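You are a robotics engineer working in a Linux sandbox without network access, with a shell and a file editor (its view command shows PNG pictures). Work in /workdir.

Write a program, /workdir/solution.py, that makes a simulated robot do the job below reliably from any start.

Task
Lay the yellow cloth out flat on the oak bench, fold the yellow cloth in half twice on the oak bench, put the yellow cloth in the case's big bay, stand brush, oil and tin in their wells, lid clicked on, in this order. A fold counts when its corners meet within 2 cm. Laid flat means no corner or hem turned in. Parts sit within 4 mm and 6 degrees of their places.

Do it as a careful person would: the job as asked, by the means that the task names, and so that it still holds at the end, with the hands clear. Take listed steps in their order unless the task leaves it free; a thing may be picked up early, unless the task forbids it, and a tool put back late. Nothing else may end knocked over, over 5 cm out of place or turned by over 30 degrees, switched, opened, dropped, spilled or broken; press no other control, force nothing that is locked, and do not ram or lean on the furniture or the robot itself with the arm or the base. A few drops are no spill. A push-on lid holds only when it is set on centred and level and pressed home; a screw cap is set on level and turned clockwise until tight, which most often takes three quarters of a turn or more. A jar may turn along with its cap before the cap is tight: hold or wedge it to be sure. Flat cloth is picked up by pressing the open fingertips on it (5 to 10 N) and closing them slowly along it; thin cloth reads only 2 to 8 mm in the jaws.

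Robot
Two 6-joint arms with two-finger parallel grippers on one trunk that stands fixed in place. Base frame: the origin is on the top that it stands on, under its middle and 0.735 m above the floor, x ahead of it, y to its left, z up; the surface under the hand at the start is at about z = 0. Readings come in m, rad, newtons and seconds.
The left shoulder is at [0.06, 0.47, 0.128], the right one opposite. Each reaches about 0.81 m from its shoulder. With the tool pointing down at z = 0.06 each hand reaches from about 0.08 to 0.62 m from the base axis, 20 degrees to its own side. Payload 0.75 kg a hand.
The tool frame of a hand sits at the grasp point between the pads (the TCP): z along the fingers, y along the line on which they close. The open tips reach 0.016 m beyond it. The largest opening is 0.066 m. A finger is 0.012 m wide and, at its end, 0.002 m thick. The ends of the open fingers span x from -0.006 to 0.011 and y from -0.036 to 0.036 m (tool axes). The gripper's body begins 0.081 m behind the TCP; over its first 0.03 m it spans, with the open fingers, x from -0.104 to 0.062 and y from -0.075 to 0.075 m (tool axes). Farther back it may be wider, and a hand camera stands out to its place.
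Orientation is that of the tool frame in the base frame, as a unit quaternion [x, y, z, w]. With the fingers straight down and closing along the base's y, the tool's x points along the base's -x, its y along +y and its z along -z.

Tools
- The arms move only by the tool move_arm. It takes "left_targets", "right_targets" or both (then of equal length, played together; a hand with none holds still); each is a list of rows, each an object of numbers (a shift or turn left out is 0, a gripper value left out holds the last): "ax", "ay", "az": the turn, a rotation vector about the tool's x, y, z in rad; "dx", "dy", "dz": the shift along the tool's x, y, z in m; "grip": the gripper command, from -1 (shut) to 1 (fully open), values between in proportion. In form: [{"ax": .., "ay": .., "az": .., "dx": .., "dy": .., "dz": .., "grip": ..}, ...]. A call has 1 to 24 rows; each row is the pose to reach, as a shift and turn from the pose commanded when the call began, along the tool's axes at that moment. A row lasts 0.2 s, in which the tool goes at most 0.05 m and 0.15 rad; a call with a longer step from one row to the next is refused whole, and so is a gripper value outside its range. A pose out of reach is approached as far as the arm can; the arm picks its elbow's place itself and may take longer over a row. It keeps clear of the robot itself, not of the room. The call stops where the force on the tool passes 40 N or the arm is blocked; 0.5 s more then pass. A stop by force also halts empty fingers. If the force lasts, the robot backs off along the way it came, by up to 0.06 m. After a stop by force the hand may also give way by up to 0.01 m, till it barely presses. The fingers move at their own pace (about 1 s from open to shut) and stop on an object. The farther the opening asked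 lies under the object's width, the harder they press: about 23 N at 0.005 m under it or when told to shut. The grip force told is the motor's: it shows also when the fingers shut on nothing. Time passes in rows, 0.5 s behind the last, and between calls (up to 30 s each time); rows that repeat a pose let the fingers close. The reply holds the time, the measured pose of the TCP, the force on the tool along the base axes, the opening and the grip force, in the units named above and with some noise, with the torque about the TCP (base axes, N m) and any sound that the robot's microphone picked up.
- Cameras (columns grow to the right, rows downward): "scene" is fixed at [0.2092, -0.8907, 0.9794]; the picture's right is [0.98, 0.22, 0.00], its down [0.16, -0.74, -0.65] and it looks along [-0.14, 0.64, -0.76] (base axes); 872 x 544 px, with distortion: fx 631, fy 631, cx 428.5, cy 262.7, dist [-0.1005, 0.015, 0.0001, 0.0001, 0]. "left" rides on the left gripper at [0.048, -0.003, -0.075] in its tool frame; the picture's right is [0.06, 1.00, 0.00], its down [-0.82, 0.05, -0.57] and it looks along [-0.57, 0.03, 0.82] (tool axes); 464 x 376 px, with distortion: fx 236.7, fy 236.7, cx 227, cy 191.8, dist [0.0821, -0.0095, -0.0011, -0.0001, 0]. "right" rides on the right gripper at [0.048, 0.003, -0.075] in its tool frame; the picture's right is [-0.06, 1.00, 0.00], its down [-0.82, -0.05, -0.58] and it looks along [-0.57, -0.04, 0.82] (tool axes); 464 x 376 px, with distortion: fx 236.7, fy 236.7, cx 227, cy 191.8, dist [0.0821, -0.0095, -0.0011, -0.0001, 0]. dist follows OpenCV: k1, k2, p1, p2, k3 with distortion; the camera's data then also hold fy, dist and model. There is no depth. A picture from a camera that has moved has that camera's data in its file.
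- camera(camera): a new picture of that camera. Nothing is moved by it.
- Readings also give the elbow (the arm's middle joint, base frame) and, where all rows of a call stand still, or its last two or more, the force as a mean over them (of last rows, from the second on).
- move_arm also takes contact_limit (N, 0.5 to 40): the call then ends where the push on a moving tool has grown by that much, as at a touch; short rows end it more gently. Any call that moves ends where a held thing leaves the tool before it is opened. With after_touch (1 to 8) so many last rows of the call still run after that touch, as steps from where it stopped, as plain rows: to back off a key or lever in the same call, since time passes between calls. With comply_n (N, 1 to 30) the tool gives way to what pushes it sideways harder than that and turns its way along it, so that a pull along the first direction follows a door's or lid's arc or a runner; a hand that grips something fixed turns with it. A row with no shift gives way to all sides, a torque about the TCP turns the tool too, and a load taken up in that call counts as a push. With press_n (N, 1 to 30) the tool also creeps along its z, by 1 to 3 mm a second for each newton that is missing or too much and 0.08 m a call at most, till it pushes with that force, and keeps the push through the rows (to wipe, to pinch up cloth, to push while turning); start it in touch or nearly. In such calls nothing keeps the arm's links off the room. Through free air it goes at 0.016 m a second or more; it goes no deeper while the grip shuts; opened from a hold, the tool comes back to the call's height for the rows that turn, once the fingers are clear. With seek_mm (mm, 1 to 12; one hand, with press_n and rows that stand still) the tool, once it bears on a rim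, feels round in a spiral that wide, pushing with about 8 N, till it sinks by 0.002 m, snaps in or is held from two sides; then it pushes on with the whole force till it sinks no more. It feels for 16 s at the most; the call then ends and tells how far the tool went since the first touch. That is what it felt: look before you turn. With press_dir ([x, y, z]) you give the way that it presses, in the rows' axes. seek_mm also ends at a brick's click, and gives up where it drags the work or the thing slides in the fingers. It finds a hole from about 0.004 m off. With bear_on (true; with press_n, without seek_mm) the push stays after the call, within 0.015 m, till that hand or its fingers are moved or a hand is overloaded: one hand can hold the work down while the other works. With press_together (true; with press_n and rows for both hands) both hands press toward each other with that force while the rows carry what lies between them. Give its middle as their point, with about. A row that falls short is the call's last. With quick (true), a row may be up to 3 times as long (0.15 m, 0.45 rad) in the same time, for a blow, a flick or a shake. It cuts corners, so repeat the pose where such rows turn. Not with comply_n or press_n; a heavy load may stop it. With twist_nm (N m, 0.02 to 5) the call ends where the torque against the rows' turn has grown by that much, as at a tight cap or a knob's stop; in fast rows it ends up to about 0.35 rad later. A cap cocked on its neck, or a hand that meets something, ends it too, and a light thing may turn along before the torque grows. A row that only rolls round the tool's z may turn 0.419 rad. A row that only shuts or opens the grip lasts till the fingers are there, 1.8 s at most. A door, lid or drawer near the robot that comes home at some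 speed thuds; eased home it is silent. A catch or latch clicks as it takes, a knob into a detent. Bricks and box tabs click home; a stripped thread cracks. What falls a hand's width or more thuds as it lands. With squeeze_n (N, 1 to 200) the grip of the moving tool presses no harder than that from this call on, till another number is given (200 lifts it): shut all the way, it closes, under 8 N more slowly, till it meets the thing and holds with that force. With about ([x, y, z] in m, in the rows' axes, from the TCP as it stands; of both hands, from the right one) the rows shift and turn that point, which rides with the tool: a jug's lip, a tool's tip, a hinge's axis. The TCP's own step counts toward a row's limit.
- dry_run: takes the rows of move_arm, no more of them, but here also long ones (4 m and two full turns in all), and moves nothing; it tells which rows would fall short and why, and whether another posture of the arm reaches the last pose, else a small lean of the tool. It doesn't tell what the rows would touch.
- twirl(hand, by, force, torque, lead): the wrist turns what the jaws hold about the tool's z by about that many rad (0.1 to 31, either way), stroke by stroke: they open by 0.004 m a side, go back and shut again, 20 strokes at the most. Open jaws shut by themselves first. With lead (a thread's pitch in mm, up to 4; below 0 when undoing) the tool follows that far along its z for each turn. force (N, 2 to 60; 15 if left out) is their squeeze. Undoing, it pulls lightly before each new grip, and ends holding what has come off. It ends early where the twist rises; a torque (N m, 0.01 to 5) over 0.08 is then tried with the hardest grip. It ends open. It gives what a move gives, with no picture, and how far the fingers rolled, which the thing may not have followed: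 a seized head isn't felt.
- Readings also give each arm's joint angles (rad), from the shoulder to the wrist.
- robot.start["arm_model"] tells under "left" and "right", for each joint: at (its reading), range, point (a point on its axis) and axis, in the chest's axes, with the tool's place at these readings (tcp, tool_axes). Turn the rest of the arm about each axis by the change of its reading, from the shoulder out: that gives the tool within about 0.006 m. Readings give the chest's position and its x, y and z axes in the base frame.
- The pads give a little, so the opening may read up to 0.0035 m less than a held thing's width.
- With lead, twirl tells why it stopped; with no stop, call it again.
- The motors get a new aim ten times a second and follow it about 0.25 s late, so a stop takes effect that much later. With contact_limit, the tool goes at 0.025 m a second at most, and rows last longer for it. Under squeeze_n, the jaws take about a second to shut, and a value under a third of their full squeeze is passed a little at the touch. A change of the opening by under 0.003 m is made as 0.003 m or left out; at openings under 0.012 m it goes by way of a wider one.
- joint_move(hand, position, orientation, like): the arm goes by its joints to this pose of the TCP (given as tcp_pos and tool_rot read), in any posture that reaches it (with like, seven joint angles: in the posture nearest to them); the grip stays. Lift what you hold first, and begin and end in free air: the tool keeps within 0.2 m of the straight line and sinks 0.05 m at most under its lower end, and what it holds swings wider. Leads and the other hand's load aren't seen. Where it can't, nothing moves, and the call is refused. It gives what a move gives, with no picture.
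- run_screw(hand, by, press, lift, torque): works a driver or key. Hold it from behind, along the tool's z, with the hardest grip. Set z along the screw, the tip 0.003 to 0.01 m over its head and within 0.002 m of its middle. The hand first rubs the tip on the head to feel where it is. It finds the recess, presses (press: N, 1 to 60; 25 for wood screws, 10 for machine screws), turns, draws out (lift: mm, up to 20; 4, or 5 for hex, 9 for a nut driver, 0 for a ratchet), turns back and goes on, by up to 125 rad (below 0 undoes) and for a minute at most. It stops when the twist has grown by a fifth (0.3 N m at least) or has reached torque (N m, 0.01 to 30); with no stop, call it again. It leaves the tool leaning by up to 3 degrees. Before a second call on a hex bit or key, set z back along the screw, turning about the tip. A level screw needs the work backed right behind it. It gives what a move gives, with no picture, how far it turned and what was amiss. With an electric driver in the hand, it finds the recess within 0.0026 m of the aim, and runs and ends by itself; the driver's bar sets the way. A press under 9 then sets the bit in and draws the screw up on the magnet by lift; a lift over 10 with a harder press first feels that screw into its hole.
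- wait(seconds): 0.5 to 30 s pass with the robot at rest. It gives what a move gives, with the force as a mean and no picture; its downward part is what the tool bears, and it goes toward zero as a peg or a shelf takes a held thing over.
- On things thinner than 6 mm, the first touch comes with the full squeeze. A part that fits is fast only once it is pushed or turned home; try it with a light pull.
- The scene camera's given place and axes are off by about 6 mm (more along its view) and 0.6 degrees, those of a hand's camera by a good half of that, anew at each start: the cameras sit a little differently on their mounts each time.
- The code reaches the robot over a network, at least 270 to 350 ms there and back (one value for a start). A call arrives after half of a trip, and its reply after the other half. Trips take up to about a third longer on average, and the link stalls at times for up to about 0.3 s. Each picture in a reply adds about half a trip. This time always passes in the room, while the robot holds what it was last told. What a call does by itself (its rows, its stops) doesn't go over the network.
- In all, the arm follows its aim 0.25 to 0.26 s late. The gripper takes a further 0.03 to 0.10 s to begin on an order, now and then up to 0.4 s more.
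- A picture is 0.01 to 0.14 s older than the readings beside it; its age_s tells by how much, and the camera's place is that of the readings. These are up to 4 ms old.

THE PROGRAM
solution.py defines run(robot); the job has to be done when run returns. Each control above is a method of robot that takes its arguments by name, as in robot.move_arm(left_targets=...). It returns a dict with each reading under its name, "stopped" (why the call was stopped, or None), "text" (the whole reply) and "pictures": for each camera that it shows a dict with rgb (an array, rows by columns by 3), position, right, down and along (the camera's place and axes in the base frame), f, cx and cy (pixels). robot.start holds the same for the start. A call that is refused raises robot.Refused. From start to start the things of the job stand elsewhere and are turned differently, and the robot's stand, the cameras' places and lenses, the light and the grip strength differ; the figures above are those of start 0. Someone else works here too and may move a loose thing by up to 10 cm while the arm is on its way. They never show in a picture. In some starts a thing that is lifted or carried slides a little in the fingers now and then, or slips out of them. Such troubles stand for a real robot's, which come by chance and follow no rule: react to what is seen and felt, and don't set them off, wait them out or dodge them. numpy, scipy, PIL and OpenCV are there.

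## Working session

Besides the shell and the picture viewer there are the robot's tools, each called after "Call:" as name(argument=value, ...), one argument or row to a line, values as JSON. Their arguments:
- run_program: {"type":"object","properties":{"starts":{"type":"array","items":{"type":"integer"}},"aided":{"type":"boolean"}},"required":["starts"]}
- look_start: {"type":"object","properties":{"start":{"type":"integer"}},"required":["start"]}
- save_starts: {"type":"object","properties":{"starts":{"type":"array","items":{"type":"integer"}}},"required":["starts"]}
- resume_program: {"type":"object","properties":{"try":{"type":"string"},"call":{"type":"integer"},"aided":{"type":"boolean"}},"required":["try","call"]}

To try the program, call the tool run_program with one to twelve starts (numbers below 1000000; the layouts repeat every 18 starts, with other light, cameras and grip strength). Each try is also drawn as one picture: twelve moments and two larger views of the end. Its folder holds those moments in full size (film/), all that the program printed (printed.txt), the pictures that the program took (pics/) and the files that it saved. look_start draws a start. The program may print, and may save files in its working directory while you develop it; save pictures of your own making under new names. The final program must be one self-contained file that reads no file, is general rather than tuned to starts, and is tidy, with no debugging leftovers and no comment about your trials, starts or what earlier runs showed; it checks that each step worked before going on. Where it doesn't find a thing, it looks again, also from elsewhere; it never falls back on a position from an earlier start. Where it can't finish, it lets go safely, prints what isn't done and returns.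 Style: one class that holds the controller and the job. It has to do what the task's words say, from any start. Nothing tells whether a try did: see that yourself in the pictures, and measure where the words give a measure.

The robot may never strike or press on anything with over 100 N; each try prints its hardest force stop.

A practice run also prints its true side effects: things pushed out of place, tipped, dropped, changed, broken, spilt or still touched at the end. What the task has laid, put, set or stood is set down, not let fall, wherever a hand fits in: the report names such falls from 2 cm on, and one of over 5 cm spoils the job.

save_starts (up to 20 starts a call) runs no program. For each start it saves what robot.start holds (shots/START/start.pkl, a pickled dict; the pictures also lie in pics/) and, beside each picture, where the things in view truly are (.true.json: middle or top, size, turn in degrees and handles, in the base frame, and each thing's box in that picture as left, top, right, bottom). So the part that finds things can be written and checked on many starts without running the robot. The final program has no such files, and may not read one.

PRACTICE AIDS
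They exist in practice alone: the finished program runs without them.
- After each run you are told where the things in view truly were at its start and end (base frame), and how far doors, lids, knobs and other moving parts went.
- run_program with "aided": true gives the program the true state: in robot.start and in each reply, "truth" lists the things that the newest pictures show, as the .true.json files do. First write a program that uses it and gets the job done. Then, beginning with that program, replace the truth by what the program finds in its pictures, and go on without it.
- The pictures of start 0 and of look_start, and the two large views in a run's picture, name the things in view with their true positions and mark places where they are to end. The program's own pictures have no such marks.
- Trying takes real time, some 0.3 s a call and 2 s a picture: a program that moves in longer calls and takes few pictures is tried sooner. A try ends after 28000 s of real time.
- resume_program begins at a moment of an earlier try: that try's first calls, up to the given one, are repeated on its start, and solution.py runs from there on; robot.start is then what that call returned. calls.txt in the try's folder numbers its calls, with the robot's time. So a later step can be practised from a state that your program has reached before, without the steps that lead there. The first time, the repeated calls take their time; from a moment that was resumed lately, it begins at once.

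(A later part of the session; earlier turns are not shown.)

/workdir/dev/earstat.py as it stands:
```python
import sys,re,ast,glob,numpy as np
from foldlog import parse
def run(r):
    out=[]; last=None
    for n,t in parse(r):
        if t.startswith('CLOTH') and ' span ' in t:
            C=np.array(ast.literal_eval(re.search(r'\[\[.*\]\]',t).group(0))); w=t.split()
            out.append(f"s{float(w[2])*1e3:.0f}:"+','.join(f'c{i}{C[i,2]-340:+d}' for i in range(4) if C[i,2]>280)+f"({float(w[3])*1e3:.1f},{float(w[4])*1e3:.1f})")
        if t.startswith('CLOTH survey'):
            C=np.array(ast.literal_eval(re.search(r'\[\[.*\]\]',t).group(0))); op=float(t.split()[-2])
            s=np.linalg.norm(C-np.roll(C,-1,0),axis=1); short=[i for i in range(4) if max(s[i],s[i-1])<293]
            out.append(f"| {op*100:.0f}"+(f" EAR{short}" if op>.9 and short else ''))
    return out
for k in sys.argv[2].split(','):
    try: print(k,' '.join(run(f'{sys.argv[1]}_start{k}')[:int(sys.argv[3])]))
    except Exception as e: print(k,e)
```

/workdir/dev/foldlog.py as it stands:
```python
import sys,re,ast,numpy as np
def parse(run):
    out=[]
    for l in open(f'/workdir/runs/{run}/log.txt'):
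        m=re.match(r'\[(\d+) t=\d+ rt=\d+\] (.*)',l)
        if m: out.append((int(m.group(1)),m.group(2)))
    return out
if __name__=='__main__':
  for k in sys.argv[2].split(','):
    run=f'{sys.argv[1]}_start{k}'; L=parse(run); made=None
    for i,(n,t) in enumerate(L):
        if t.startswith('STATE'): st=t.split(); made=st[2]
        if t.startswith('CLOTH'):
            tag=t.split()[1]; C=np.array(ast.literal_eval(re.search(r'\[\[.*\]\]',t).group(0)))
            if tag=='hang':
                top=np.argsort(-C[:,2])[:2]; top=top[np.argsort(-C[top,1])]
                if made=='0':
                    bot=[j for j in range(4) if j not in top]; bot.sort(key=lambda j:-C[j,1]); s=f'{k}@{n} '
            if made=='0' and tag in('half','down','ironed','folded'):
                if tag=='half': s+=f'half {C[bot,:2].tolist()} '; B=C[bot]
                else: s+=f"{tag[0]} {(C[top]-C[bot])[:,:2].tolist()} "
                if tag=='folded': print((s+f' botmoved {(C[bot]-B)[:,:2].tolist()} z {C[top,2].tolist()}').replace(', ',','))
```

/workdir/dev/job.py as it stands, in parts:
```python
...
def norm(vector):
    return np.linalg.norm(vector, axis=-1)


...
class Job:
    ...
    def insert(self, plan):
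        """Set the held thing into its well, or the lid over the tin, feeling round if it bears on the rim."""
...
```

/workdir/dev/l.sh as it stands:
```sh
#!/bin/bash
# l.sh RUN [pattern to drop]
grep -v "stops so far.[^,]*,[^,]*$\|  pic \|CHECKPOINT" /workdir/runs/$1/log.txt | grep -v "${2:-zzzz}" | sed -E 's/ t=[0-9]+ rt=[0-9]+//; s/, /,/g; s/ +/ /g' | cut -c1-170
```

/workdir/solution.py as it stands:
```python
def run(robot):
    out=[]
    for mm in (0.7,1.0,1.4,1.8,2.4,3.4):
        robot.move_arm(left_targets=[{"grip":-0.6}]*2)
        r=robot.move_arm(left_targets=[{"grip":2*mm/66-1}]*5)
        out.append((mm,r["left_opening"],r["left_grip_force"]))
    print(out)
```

```bash
cd /workdir/dev; for r in $(ls ../runs | cut -d_ -f1 | uniq -c | awk '$1>=4{print $2}'); do echo "== $r"; python3 earstat.py $r $(ls ../runs | grep ^$r | sed 's/.*start//' | tr '\n' ',' | sed 's/,$//') 13 2>&1 | sed -E 's/\([0-9.,]+\)//g' | grep "|" | cut -c1-260; done
```

```text
== 008
== 009
== 014
== 032
== 040
13 | 30 s337:c1+7,c3+5 | 40 s261:c1+23,c2-3 | 98 | 50 | 47 s186:c1+4,c2-14 | 81 s281:c0+11,c1+8 | 94 s287:c0+0,c1-6 | 97
14 | 30 s309:c2-18,c3+4 | 96 s300:c0-1,c1+0 | 99 | 48 | 30 s244:c0-49,c2+8 | 41 s203:c2+8,c3+1 | 70 s224:c0+13,c1+5 | 83
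15 | 34 s323:c1-25,c3+4 | 44 s293:c2+6,c3+10 | 96 | 50 | 26 | 24
2 | 30 s317:c1-32,c3-57 | 72 s297:c0+6,c3+2 | 95 | 51 s242: | 46 s346:c1+11,c2-54,c3-5 | 39 s344:c1-2 | 76 s311:c0+6,c3-26
20 | 30 s316:c1-34,c3-47 | 75 s296:c0+8,c3+1 | 96 | 51 | 26 | 25
21 | 28 s217:c1-14,c2+0 | 58 s217:c0-31,c3-20 | 88 s277:c1+8,c2-5 | 94 EAR[0, 3] s285:c0+3,c1+16 | 98 EAR[3] s290:c0+5,c1+8 | 97 EAR[3] s289:c0+13,c1+13 | 98
22 | 26 s336:c1+8,c3-21 | 53 s299:c0+11,c1-25 | 90 s272:c0+0,c3+24 | 96 | 51 | 26 | 24
3 | 28 | 28 s297:c1-29,c3-49 | 44 s345:c1-11,c3-13 | 60 s287:c0+10,c1+9 | 96 | 50 s237: | 42 s274:c0-13,c1-10,c2+4,c3-6 | 46
4 | 26 s347:c1+1,c3-20 | 46 s313:c0-7,c1-35 | 72 s309:c0-4,c1-43 | 80 s221:c2+3,c3+23 | 86 s320:c0+9,c1+3 | 100 | 50 s244:
7 | 37 s275:c2+2,c3-2 | 99 | 50 | 50 | 41 s131:c0-4,c3-14 | 61 s176:c1+8,c2+8 | 68 s191:c1-3,c2+8 | 71 s283:c0-56,c1-50
== 049
== 050
== 051
== 052
1 | 33 s208:c0-29,c3-7 | 91 EAR[0, 1] s252:c1-10,c2+17 | 98 EAR[1] s277:c0-4,c3-6 | 99 EAR[1] s276:c1-6,c2+20 | 99 EAR[1] s279:c0-2,c3-1 | 99 EAR[1] s245:c1+0,c2+19 | 98 EAR[1]
11 | 34 s205:c3-9 | 88 s237:c1-27,c2+17 | 97 EAR[1] s273:c0-4,c3-2 | 97 EAR[1] s265:c1-5,c2+21 | 98 EAR[1] s266:c0+7,c3-5 | 99 EAR[1] s252:c1-9,c2+19 | 98 EAR[1]
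12 | 35 s347:c1-28,c3+9 | 43 s276:c0-2,c1+0 | 84 s274:c0-3,c1+7 | 90 s269:c0-2,c3-7 | 99 s276:c1-2,c2-6 | 97 | 49 | 29
13 | 30 s299:c1-32,c3+19 | 46 s200:c1-37,c2-9 | 58 s240:c0-4,c1-8 | 66 s268:c2+7,c3+5 | 92 | 50 | 28 | 26 s82:
14 | 30 s270:c2-9,c3+10 | 84 s275:c0+16,c1-18 | 98 | 48 s271:c2+15,c3-13 | 96 EAR[3] s276:c0+11,c1-5 | 98 s264:c2+15,c3-3 | 98 EAR[3] s263:c0+16,c1+4
2 | 30 s336:c1-29,c3+8 | 44 s319:c1-47 | 41 s342:c1-43,c3-6 | 46 s287:c0-7,c3+27 | 79 s276:c0+21,c3+2 | 97 EAR[0] | 74 s282:c1-51,c2-1
3 | 28 | 28 s207:c0-28,c3-9 | 84 s282:c2-8,c3-19 | 98 | 51 | 27 | 27 | 27 | 27 | 27 | 27
4 | 26 s340:c1-5,c3+0 | 40 s283:c0-8,c1-37 | 87 s292:c0-7,c1-35 | 86 s279:c0-6,c3+23 | 93 EAR[1] s279:c2+17,c3+8 | 97 | 72 s273:c0-21,c1-10
5 | 33 s341:c1-41,c3+14 | 50 s270:c0+22,c1-23 | 93 EAR[1] s282:c0+24,c3-4 | 97 EAR[1] s245:c1-12,c2+15 | 98 EAR[1] s283:c0+12,c3-7 | 98 EAR[1] s278:c1-3,c2+19 | 98 EAR[1]
6 | 32 s341:c1-29,c3-2 | 42 s286:c0+19,c1-29 | 64 s286:c0+17,c1-31 | 95 s287:c0+18,c3+7 | 99 | 78 s281:c1-9,c2-38 | 74 s279:c0-6,c3-2
```

```bash
cd /workdir/runs; ls -d *_start1 *_start5 *_start11 | tr '\n' ' '; for r in $(ls -d 0[0-4]*_start1 0[0-4]*_start5 0[0-4]*_start11); do if [ -f $r/log.txt ]; then echo "== $r"; grep -h "CLOTH\|  pic " $r/log.txt | grep -o "\[\[.*\]\],\? [0-9.]*" | awk '{if ($NF>0.9) print}' | uniq | tail -3 | cut -c1-170; fi; done
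```

```text
005_start1 006_start1 007_start1 032_start1 032_start5 049_start1 049_start11 049_start5 050_start5 052_start1 052_start11 052_start5 067_start1 068_start1 == 007_start1
== 032_start1
== 032_start5
== 049_start1
== 049_start11
== 049_start5
```

```bash
cd /workdir/dev; cat > /tmp/e1.py <<'E'
import sys,re,ast,numpy as np
sys.path.insert(0,'/workdir/dev')
from foldlog import parse
for r,m in (('052_start1',8),('052_start11',9),('052_start5',10),('040_start21',16)):
    print(r); k=0
    for n,t in parse(r):
        if t.startswith('CLOTH') and ('span' in t or 'survey' in t or 'released' in t):
            C=np.array(ast.literal_eval(re.search(r'\[\[.*\]\]',t).group(0))); s=np.linalg.norm(C-np.roll(C,-1,0),axis=1)
            print(' ',n,t.split()[1],C.tolist(),s.round().astype(int).tolist()); k+=1
            if k>=m: break
E
python3 /tmp/e1.py | sed 's/, /,/g'
```

```text
052_start1
  103 survey [[173,45,1],[193,-45,1],[315,-23,4],[277,191,1]] [92,124,217,179]
  119 span [[354,-27,311],[344,-115,48],[377,169,49],[348,152,333]] [278,286,286,180]
  135 survey [[180,-45,1],[405,-116,1],[444,161,8],[138,156,1]] [236,280,306,205]
  150 span [[231,-114,68],[220,-106,330],[229,172,357],[218,170,62]] [262,279,295,284]
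  153 released [[183,-123,1],[459,-103,1],[493,178,18],[186,180,1]] [277,284,307,303]
  170 survey [[183,-123,1],[455,-97,1],[497,183,8],[186,180,1]] [273,283,311,303]
  185 span [[348,-95,336],[346,-95,80],[380,195,54],[349,184,334]] [256,293,282,279]
  188 released [[103,-109,1],[392,-104,1],[430,180,14],[128,190,1]] [289,287,302,300]
052_start11
  105 survey [[227,37,1],[194,-55,1],[356,-72,1],[321,162,1]] [98,163,237,156]
  123 span [[349,-41,280],[358,-100,174],[376,139,46],[354,149,331]] [122,272,286,197]
  139 survey [[199,-26,1],[395,-111,1],[448,154,3],[141,154,1]] [214,270,307,189]
  154 span [[221,-111,45],[224,-98,313],[234,168,357],[220,186,63]] [268,270,295,298]
  171 survey [[184,-121,1],[455,-91,2],[501,174,15],[195,181,1]] [273,269,306,302]
  186 span [[349,-99,336],[334,-96,78],[388,189,56],[354,183,338]] [258,291,284,282]
  189 released [[121,-105,1],[411,-90,1],[437,192,17],[134,192,1]] [290,284,303,297]
  204 survey [[120,-107,1],[411,-90,1],[437,192,17],[130,197,1]] [291,284,307,304]
  219 span [[165,-131,89],[245,-77,335],[236,182,361],[215,167,60]] [264,260,302,304]
052_start5
  80 survey [[238,76,1],[211,-3,1],[359,28,1],[290,200,2]] [83,151,185,134]
  107 span [[349,50,101],[321,-154,299],[351,-11,180],[347,221,354]] [286,188,290,305]
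  118 survey [[361,89,5],[148,-78,4],[292,21,1],[145,260,10]] [271,175,281,276]
  134 span [[220,184,362],[204,-85,317],[201,-142,117],[190,158,68]] [273,208,304,297]
  137 released [[487,195,17],[475,-76,1],[246,-157,6],[183,151,1]] [272,243,314,308]
  150 survey [[489,200,11],[477,-77,1],[246,-157,6],[183,151,1]] [277,245,314,310]
  165 span [[340,190,364],[329,184,80],[390,-100,65],[343,-90,336]] [284,291,275,281]
  168 released [[117,195,17],[397,168,1],[431,-102,6],[123,-96,1]] [282,272,308,292]
  183 survey [[112,198,2],[397,168,1],[431,-102,6],[120,-105,1]] [287,272,311,303]
  198 span [[178,228,69],[201,197,328],[220,-77,355],[212,-74,56]] [262,276,299,304]
040_start21
  44 survey [[139,78,1],[138,-14,1],[257,28,1],[238,200,1]] [92,126,173,157]
  68 span [[238,-98,166],[258,-106,326],[232,109,340],[227,145,121]] [161,217,222,247]
  81 survey [[352,-93,1],[507,-104,43],[491,95,1],[325,134,1]] [161,204,171,229]
  97 span [[358,-104,309],[392,-107,89],[388,176,86],[341,146,320]] [223,283,241,251]
  115 survey [[173,-106,1],[401,-124,3],[406,178,1],[143,130,1]] [229,302,267,238]
  143 span [[215,-118,78],[232,-88,348],[222,188,335],[235,173,84]] [272,276,252,292]
  166 survey [[210,-122,6],[493,-103,14],[487,193,1],[218,146,1]] [284,296,273,268]
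  183 span [[341,188,343],[343,-100,356],[361,-89,55],[343,188,81]] [288,302,279,262]
  203 survey [[131,200,6],[128,-106,8],[435,-105,1],[418,183,1]] [306,307,289,288]
  218 span [[342,192,345],[351,-109,348],[356,-106,39],[323,169,55]] [301,309,277,292]
  239 survey [[130,192,11],[124,-110,12],[428,-122,1],[417,168,1]] [302,304,290,288]
  255 span [[339,191,353],[342,-103,353],[355,-96,54],[336,180,73]] [294,299,277,280]
  275 survey [[126,198,12],[129,-106,7],[437,-101,1],[433,204,1]] [304,308,305,307]
  311 survey [[337,217,1],[330,-85,1],[322,-78,2],[332,224,1]] [302,11,302,9]
  352 survey [[368,108,1],[142,6,12],[114,-17,21],[323,79,1]] [248,37,231,54]
  375 span [[194,183,269],[198,-109,330],[222,-136,325],[249,131,190]] [298,36,300,109]
```

```bash
cd /workdir/dev; for r in 052_start1 052_start11 052_start5 052_start14; do echo $r; ./l.sh $r | grep "STATE" | cut -c1-130 | head -11; done; cat ear.py | head -30
```

```text
052_start1
[103] STATE seen None made None area 0.032 open 0.33 ([135,172,195,275],28,[4,10,4,40],[1.9,2.9,2.5,1.9])
[135] STATE seen None made None area 0.0908 open 0.91 ([313,326,315,270],26,[22,41,3,12],[1.4,3.0,2.1,2.6])
[170] STATE seen None made None area 0.0971 open 0.98 ([313,308,315,316],15,[9,3,30,5],[2.4,1.8,3.1,2.0])
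[206] STATE seen None made None area 0.0988 open 0.99 ([314,314,314,320],12,[4,23,7,6],[2.2,3.1,2.0,2.1])
[241] STATE seen None made None area 0.0977 open 0.99 ([317,310,316,313],12,[6,5,28,3],[2.1,2.3,2.9,1.8])
[275] STATE seen None made None area 0.0978 open 0.99 ([312,314,314,316],11,[6,26,7,6],[2.2,3.0,2.1,1.9])
[310] STATE seen None made None area 0.0975 open 0.98 ([315,312,315,313],17,[7,4,28,5],[2.0,2.2,2.8,1.9])
[343] STATE seen None made None area 0.0978 open 0.97 ([314,315,312,315],16,[5,27,6,7],[1.9,2.9,2.0,2.1])
[376] STATE seen None made None area 0.0968 open 0.98 ([315,307,316,313],11,[7,4,27,3],[2.1,2.0,2.9,1.8])
[412] STATE seen None made None area 0.0975 open 0.98 ([315,312,310,318],12,[10,5,25,7],[2.4,2.0,3.0,2.1])
[444] STATE seen None made None area 0.097 open 0.98 ([314,311,313,316],10,[11,6,24,9],[2.6,2.3,3.0,2.1])
052_start11
[105] STATE seen None made None area 0.032 open 0.34 ([196,212,198,187],44,[17,36,1,44],[3.0,2.3,3.1,3.0])
[139] STATE seen None made None area 0.0871 open 0.88 ([311,325,319,252],34,[24,48,2,11],[2.7,3.1,1.7,2.7])
[171] STATE seen None made None area 0.095 open 0.97 ([311,307,311,313],16,[10,5,33,8],[2.5,1.9,3.1,2.1])
[204] STATE seen None made None area 0.0968 open 0.97 ([307,311,314,316],10,[4,23,11,9],[2.2,3.1,2.2,2.2])
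[237] STATE seen None made None area 0.096 open 0.98 ([315,303,312,316],19,[9,4,29,5],[2.2,2.2,3.0,1.9])
[270] STATE seen None made None area 0.0968 open 0.99 ([312,309,313,314],17,[8,9,26,7],[2.0,2.3,3.0,2.0])
[305] STATE seen None made None area 0.097 open 0.98 ([312,311,314,313],14,[6,9,21,5],[2.0,2.1,2.5,1.7])
[338] STATE seen None made None area 0.0979 open 1.0 ([311,315,317,313],10,[5,20,7,6],[1.9,2.8,1.7,2.0])
[371] STATE seen None made None area 0.0966 open 0.98 ([315,308,312,315],14,[8,4,26,6],[2.0,1.9,3.0,1.8])
[404] STATE seen None made None area 0.0974 open 0.98 ([314,309,315,316],10,[7,8,23,6],[2.0,2.3,3.0,1.8])
[436] STATE seen None made None area 0.0961 open 0.97 ([316,307,312,313],18,[8,5,31,4],[2.0,2.2,3.0,1.8])
052_start5
[80] STATE seen None made None area 0.0304 open 0.33 ([118,164,237,265],34,[1,7,7,77],[2.6,2.2,3.0,3.1])
[118] STATE seen None made None area 0.0476 open 0.5 ([353,349,283,67],21,[0,54,10,7],[3.0,3.0,1.8,2.0])
[150] STATE seen None made None area 0.0924 open 0.93 ([312,280,315,315],13,[1,1,15,9],[2.0,1.8,2.0,2.0])
[183] STATE seen None made None area 0.0957 open 0.97 ([317,312,301,314],16,[6,9,0,27],[1.7,2.2,1.8,3.1])
[213] STATE seen None made None area 0.0965 open 0.98 ([313,310,312,315],13,[6,13,13,26],[1.9,2.4,2.4,3.0])
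[249] STATE seen None made None area 0.0976 open 0.98 ([313,313,314,316],8,[12,10,23,3],[2.2,2.1,3.0,2.2])
[282] STATE seen None made None area 0.0969 open 0.98 ([311,317,308,315],12,[12,2,24,3],[2.4,1.8,3.0,2.0])
[318] STATE seen None made None area 0.097 open 0.98 ([314,312,311,315],9,[15,3,24,3],[2.7,1.8,3.1,1.9])
[349] STATE seen None made None area 0.0973 open 0.98 ([309,317,317,312],14,[16,6,23,2],[2.2,1.9,2.8,1.9])
[385] STATE seen None made None area 0.0975 open 0.99 ([314,314,313,315],13,[18,6,23,4],[2.5,1.9,2.7,2.2])
[417] STATE seen None made None area 0.0972 open 0.98 ([313,317,307,316],8,[13,5,24,2],[2.7,1.8,3.0,2.1])
052_start14
[72] STATE seen None made None area 0.0285 open 0.3 ([108,219,171,206],30,[11,0,31,11],[3.0,2.5,2.7,1.9])
[119] STATE seen None made None area 0.084 open 0.84 ([300,227,313,332],20,[13,5,3,11],[1.8,1.8,2.3,2.1])
[153] STATE seen 0 made None area 0.0982 open 0.98 ([317,311,314,313],5,[4,9,3,6],[1.8,1.9,2.0,2.1])
[187] STATE seen None made 1 area 0.0467 open 0.48 ([318,134,330,156],4,[1,1,6,9],[1.9,2.0,2.0,2.1])
[221] STATE seen None made None area 0.0959 open 0.96 ([305,318,313,316],16,[8,10,29,14],[1.9,2.1,2.2,2.1])
[254] STATE seen None made None area 0.0974 open 0.98 ([313,318,310,317],12,[18,8,21,8],[2.7,2.1,2.0,2.0])
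[289] STATE seen None made None area 0.0976 open 0.98 ([313,320,308,316],9,[11,6,23,8],[1.8,1.8,2.8,2.2])
[324] STATE seen None made None area 0.0984 open 0.98 ([317,317,312,316],10,[16,4,25,4],[2.7,1.8,3.1,1.8])
[355] STATE seen None made None area 0.0978 open 0.98 ([311,318,316,316],13,[15,8,30,5],[2.6,1.8,2.9,1.9])
[388] STATE seen None made None area 0.0979 open 0.98 ([315,316,315,317],16,[25,6,27,4],[2.7,1.9,2.9,1.8])
[421] STATE seen None made None area 0.0968 open 0.97 ([314,318,306,315],17,[13,6,27,4],[2.0,2.0,3.2,1.8])
from hooks import *
from mont import mont
# crops round the true corners in hand-camera pictures
ims=[]
for a in sys.argv[1].split(','):
    run,c,lo,hi=a.split(':'); o=Off(run); c=int(c)
    for i,e in enumerate(o.L):
        if int(lo)<=e['n']<=int(hi) and e['camera']!='scene' and (e['tag']=='sight_tip' or len(sys.argv)>4):
            v=o.view(i); p=np.array(o.thing('cloth',i)['own_corners'][c]); u=project(v,p)
            if norm(p-v.pos)<(.2 if len(sys.argv)<5 else float(sys.argv[4])) and in_picture(v,u,20):
                im=cv2.resize(cv2.getRectSubPix(v.rgb[...,::-1].copy(),(150,150),tuple(map(float,u))),None,fx=2,fy=2,interpolation=cv2.INTER_CUBIC)
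                im=cv2.convertScaleAbs(im,alpha=1.5); cv2.circle(im,(150,150),3,(255,0,0),1); ims.append((im,f"{run[9:]}@{e['n']} z{p[2]*1e3:.0f}"))
cv2.imwrite('/workdir/tmp/a.png',mont(ims,int(sys.argv[2]),int(sys.argv[3])))
```

```bash
cd /workdir/dev; cat ../runs/067_start1/solution.py; grep "CLOTH" ../runs/067_start1/log.txt | sed -E 's/ rt=[0-9]+//; s/, /,/g' | cut -c1-130; cat ../sim/ear.py | head -60; python3 -c "import mujoco; print(mujoco.__version__)"
```

```text
import sys; sys.path.insert(0,'/workdir/dev')
from exp8 import *
class Exp(R8):
    def work(s):
        s.fix(); s.heap=None; s.C('start'); s.park('left')
        if s.closeup('right',s.T()[1],1.6,'lying',.04,(.6,.8,1.)): s.go('right',s.back)
        h='right'
        b=s.plan_bite(h,cloth_tip(np.array([.405,-.124]),np.pi/2,1,False),-1) or s.plan_bite(h,cloth_tip(np.array([.405,-.124]),np.pi/2,1,False),1)
        s.say('yaw',b.yaw)
        if not s.pinch(h,b): return
        R=hand_down(b.yaw); P=np.array([.3,-.04,.19])
        s.go(h,(at(b.grip,.08),b.rotation),(P,R),step=.02); s.C('up')
        for a in (-1.2,-2.4):
            if s.closeup('left',s.T()[1],a,f'hang{a}'): s.go('left',s.back)
        s.call('wait',seconds=10); s.C('waited')
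        for axis,amp in (('dy',.07),('dz',.07),('dx',.07)):
            rows=[{axis:amp*k} for k in (-1,0,-1,0,-1,0,0)] if axis=='dz' else [{axis:amp*k} for k in (1,-1,1,-1,1,0,0)]
            s.go('left',(s.back[0]+[0,.1,.03],s.back[1]))
            s.call("move_arm",right_targets=[{**dict.fromkeys(("dx","dy","dz","ax","ay","az"),0.),**r} for r in rows],quick=True); s.call('wait',seconds=1); s.C('shaken '+axis)
        if s.closeup('left',s.T()[1],-1.2,'shaken'): s.go('left',s.back)
        s.ck('hung')
def run(robot): launch(Exp,robot,'/workdir/runs/052_start1/ck_170.pkl')
[170 t=334] CLOTH start [[183,-123,1],[455,-97,1],[497,183,8],[186,180,1]] 0.98 0.011
[180 t=358] CLOTH up [[212,-135,23],[308,-61,150],[468,71,11],[193,168,1]] 0.57 0.191
[185 t=377] CLOTH waited [[252,-79,8],[307,-61,158],[464,64,11],[194,167,1]] 0.56 0.199
[188 t=381] CLOTH shaken dy [[284,-15,26],[302,-15,177],[458,51,12],[195,166,1]] 0.47 0.214
[191 t=385] CLOTH shaken dz [[284,-16,27],[301,-15,178],[458,51,12],[195,166,1]] 0.46 0.214
[194 t=391] CLOTH shaken dx [[285,-15,25],[303,-18,178],[424,27,11],[195,166,1]] 0.41 0.215
import numpy as np, mujoco, sys, time
from cl import build
m=build(young=float(sys.argv[1]),jd=2e-4,dt=0.002); d=mujoco.MjData(m); mujoco.mj_forward(m,d)
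X0=d.flexvert_xpos.copy(); el=m.flex_elem.reshape(-1,3)
cs=[c for c in (0,12,156,168)]; deg={c:int((el==c).sum()) for c in cs}; print(deg)
c=[k for k in cs if deg[k]==1][0]
adr=[m.jnt_qposadr[m.body_jntadr[b]] for b in m.flex_vertbodyid]; dof=[m.jnt_dofadr[m.body_jntadr[b]] for b in m.flex_vertbodyid]
inw=-np.sign(X0[c,:2]); rng=np.random.default_rng(0)
loc=lambda X:(X[:,:2]-X0[c,:2])*inw
far=np.flatnonzero(loc(X0).max(1)>0.12)
m.opt.gravity[:]=[*(-inw*6.9),0]
for trial in range(14):
    mujoco.mj_resetData(m,d); X=X0.copy(); X[:,2]+=.2
    a=rng.uniform(.3,1.27); n=np.array([np.cos(a),np.sin(a)]); cut=rng.uniform(.018,.04)
    L=loc(X0); s=cut-L@n; f=s>0; X[f,:2]+=(2*s[f,None]*n)*inw; X[f,2]+=rng.normal(0,.002,f.sum())
    for i in range(169): d.qpos[adr[i]:adr[i]+3]=X[i]-X0[i]
    for t in range(1200):
        mujoco.mj_step(m,d)
        for i in far: d.qpos[adr[i]:adr[i]+3]=[0,0,.2]; d.qvel[dof[i]:dof[i]+3]=0
    Y=d.flexvert_xpos; near=np.flatnonzero(L.sum(1)<.052); P=np.c_[loc(Y),Y[:,2]-.201]*1e3
    print(trial,round(a,2),round(cut,3),'tip',P[c].round(), '' if np.linalg.norm(P[c])<10 else {tuple((L[i]/.025).round().astype(int).tolist()):P[i].round().tolist() for i in near},flush=True)
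3.10.0
```

```bash
cd /workdir/dev; cat ../runs/068_start1/solution.py | head -16; cat ed.py; cat fake.py | head -50; sed -n 1,274p parts/60_things_do.py | grep -n "def " 
```

```text
import sys; sys.path.insert(0,'/workdir/dev')
from exp8 import *
class Exp(R8):
    def work(s):
        s.fix(); s.heap=None; s.C('start')
        P=np.array([.496,-.126]); inw=3*np.pi/4; u=along(inw); pin=P+.21*u
        R=s.upright('left',at(pin,0),-1.0,-.25*u)
        s.park('right'); s.travel('left',at(pin,.04),R,0.,height=.08); s.go('left',(at(pin,.008),R),step=.008)
        s.set_jaws(['left'],[0.]*6,press_n=12,press_dir=s.press_way('left'),bear_on=True); s.st('left','pin')
        h='right'; pt=P+.026*u
        for k,sq in enumerate((4,8)):
            tip=cloth_tip(pt,inw,1,False)
            b=s.plan_bite(h,tip,-1,s.pose('left')) or s.plan_bite(h,tip,1,s.pose('left'))
            if not s.pinch(h,b): return
            s.C('held'); s.pic(h,'held')
            s.set_jaws([h],[0.]*3,squeeze_n=sq); s.st(h,'soft')
def sub(p,pairs):
    p='/workdir/dev/parts/'+p; s=open(p).read()
    for a,b in pairs:
        assert s.count(a)==1,(p,a,s.count(a))
        s=s.replace(a,b)
    open(p,'w').write(s)
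def between(p,start,end,new):
    p='/workdir/dev/parts/'+p; s=open(p).read(); i=s.index(start); j=s.index(end,i) if end else len(s)
    open(p,'w').write(s[:i]+new+s[j:])
H,MO,CA,SEE,DO,FO,TS,TD,WK='00_head.py','10_motion.py','20_calib.py','30_cloth_see.py','40_cloth_do.py','45_fold.py','50_things_see.py','60_things_do.py','90_work.py'
"""kinematic stand-in robot, to catch plain errors before a run"""
import sys; sys.path.insert(0,'/workdir/dev')
from hooks import *
class Fake:
    class Refused(Exception): pass
    def __init__(s,k):
        s.start=pickle.load(open(f'/workdir/shots/{k}/start.pkl','rb')); s.r={k:v for k,v in s.start.items() if k not in('pictures','arm_model')}
        import json,glob
        s.start['truth']=s.r['truth']=json.load(open(glob.glob(f'/workdir/shots/{k}/pics/*scene*.true.json')[0]))
        T=s.r['truth']; s.start['truth']=s.r['truth']=T if isinstance(T,list) else T['things']
        s.r['text']=''; s.r['stopped']=None
    def move_arm(s,**k):
        for h in HANDS:
            rows=k.get(h+'_targets')
            if not rows: continue
            assert len(rows)<=24
            r=rows[-1]; R=Rotation.from_quat(s.r[h+'_tool_rot']).as_matrix()
            s.r[h+'_tcp_pos']=np.array(s.r[h+'_tcp_pos'])+R@[r['dx'],r['dy'],r['dz']]
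            s.r[h+'_tool_rot']=Rotation.from_matrix(R@turn([r['ax'],r['ay'],r['az']])).as_quat()
            if 'grip' in r: s.r[h+'_opening']=max(.002,(r['grip']+1)/2*OPEN)
        s.r['clock']+=.2*len(k.get('left_targets') or k['right_targets'])+.8
        return dict(s.r)
    def joint_move(s,**k): return dict(s.r)
    def wait(s,**k): return dict(s.r)
    def camera(s,camera): return dict(pictures={camera:s.start['pictures'][camera]},text='',stopped=None)
    def dry_run(s,**k): return dict(text='',stopped=None)
4:    def plan_grasp(self, hand, name, goal, yaws=None):
29:    def holds(self, plan):
32:    def grasp(self, plan):
65:    def held_foot(self, plan):
69:    def bring(self, plan, foot, **options):
73:    def carry(self, plan, foot):
104:    def release(self, plan, foot):
112:    def abandon(self, plan):
123:    def shift(self, name, spots):
139:    def clear_bench(self):
157:    def place_of(self, name):
163:    def plan_seat(self, name):
168:    def line_up(self, plan):
188:    def insert(self, plan):
204:    def in_place(self, plan):
218:    def click_lid(self, plan):
233:    def seat(self, plan):
265:    def pack(self, name):
```

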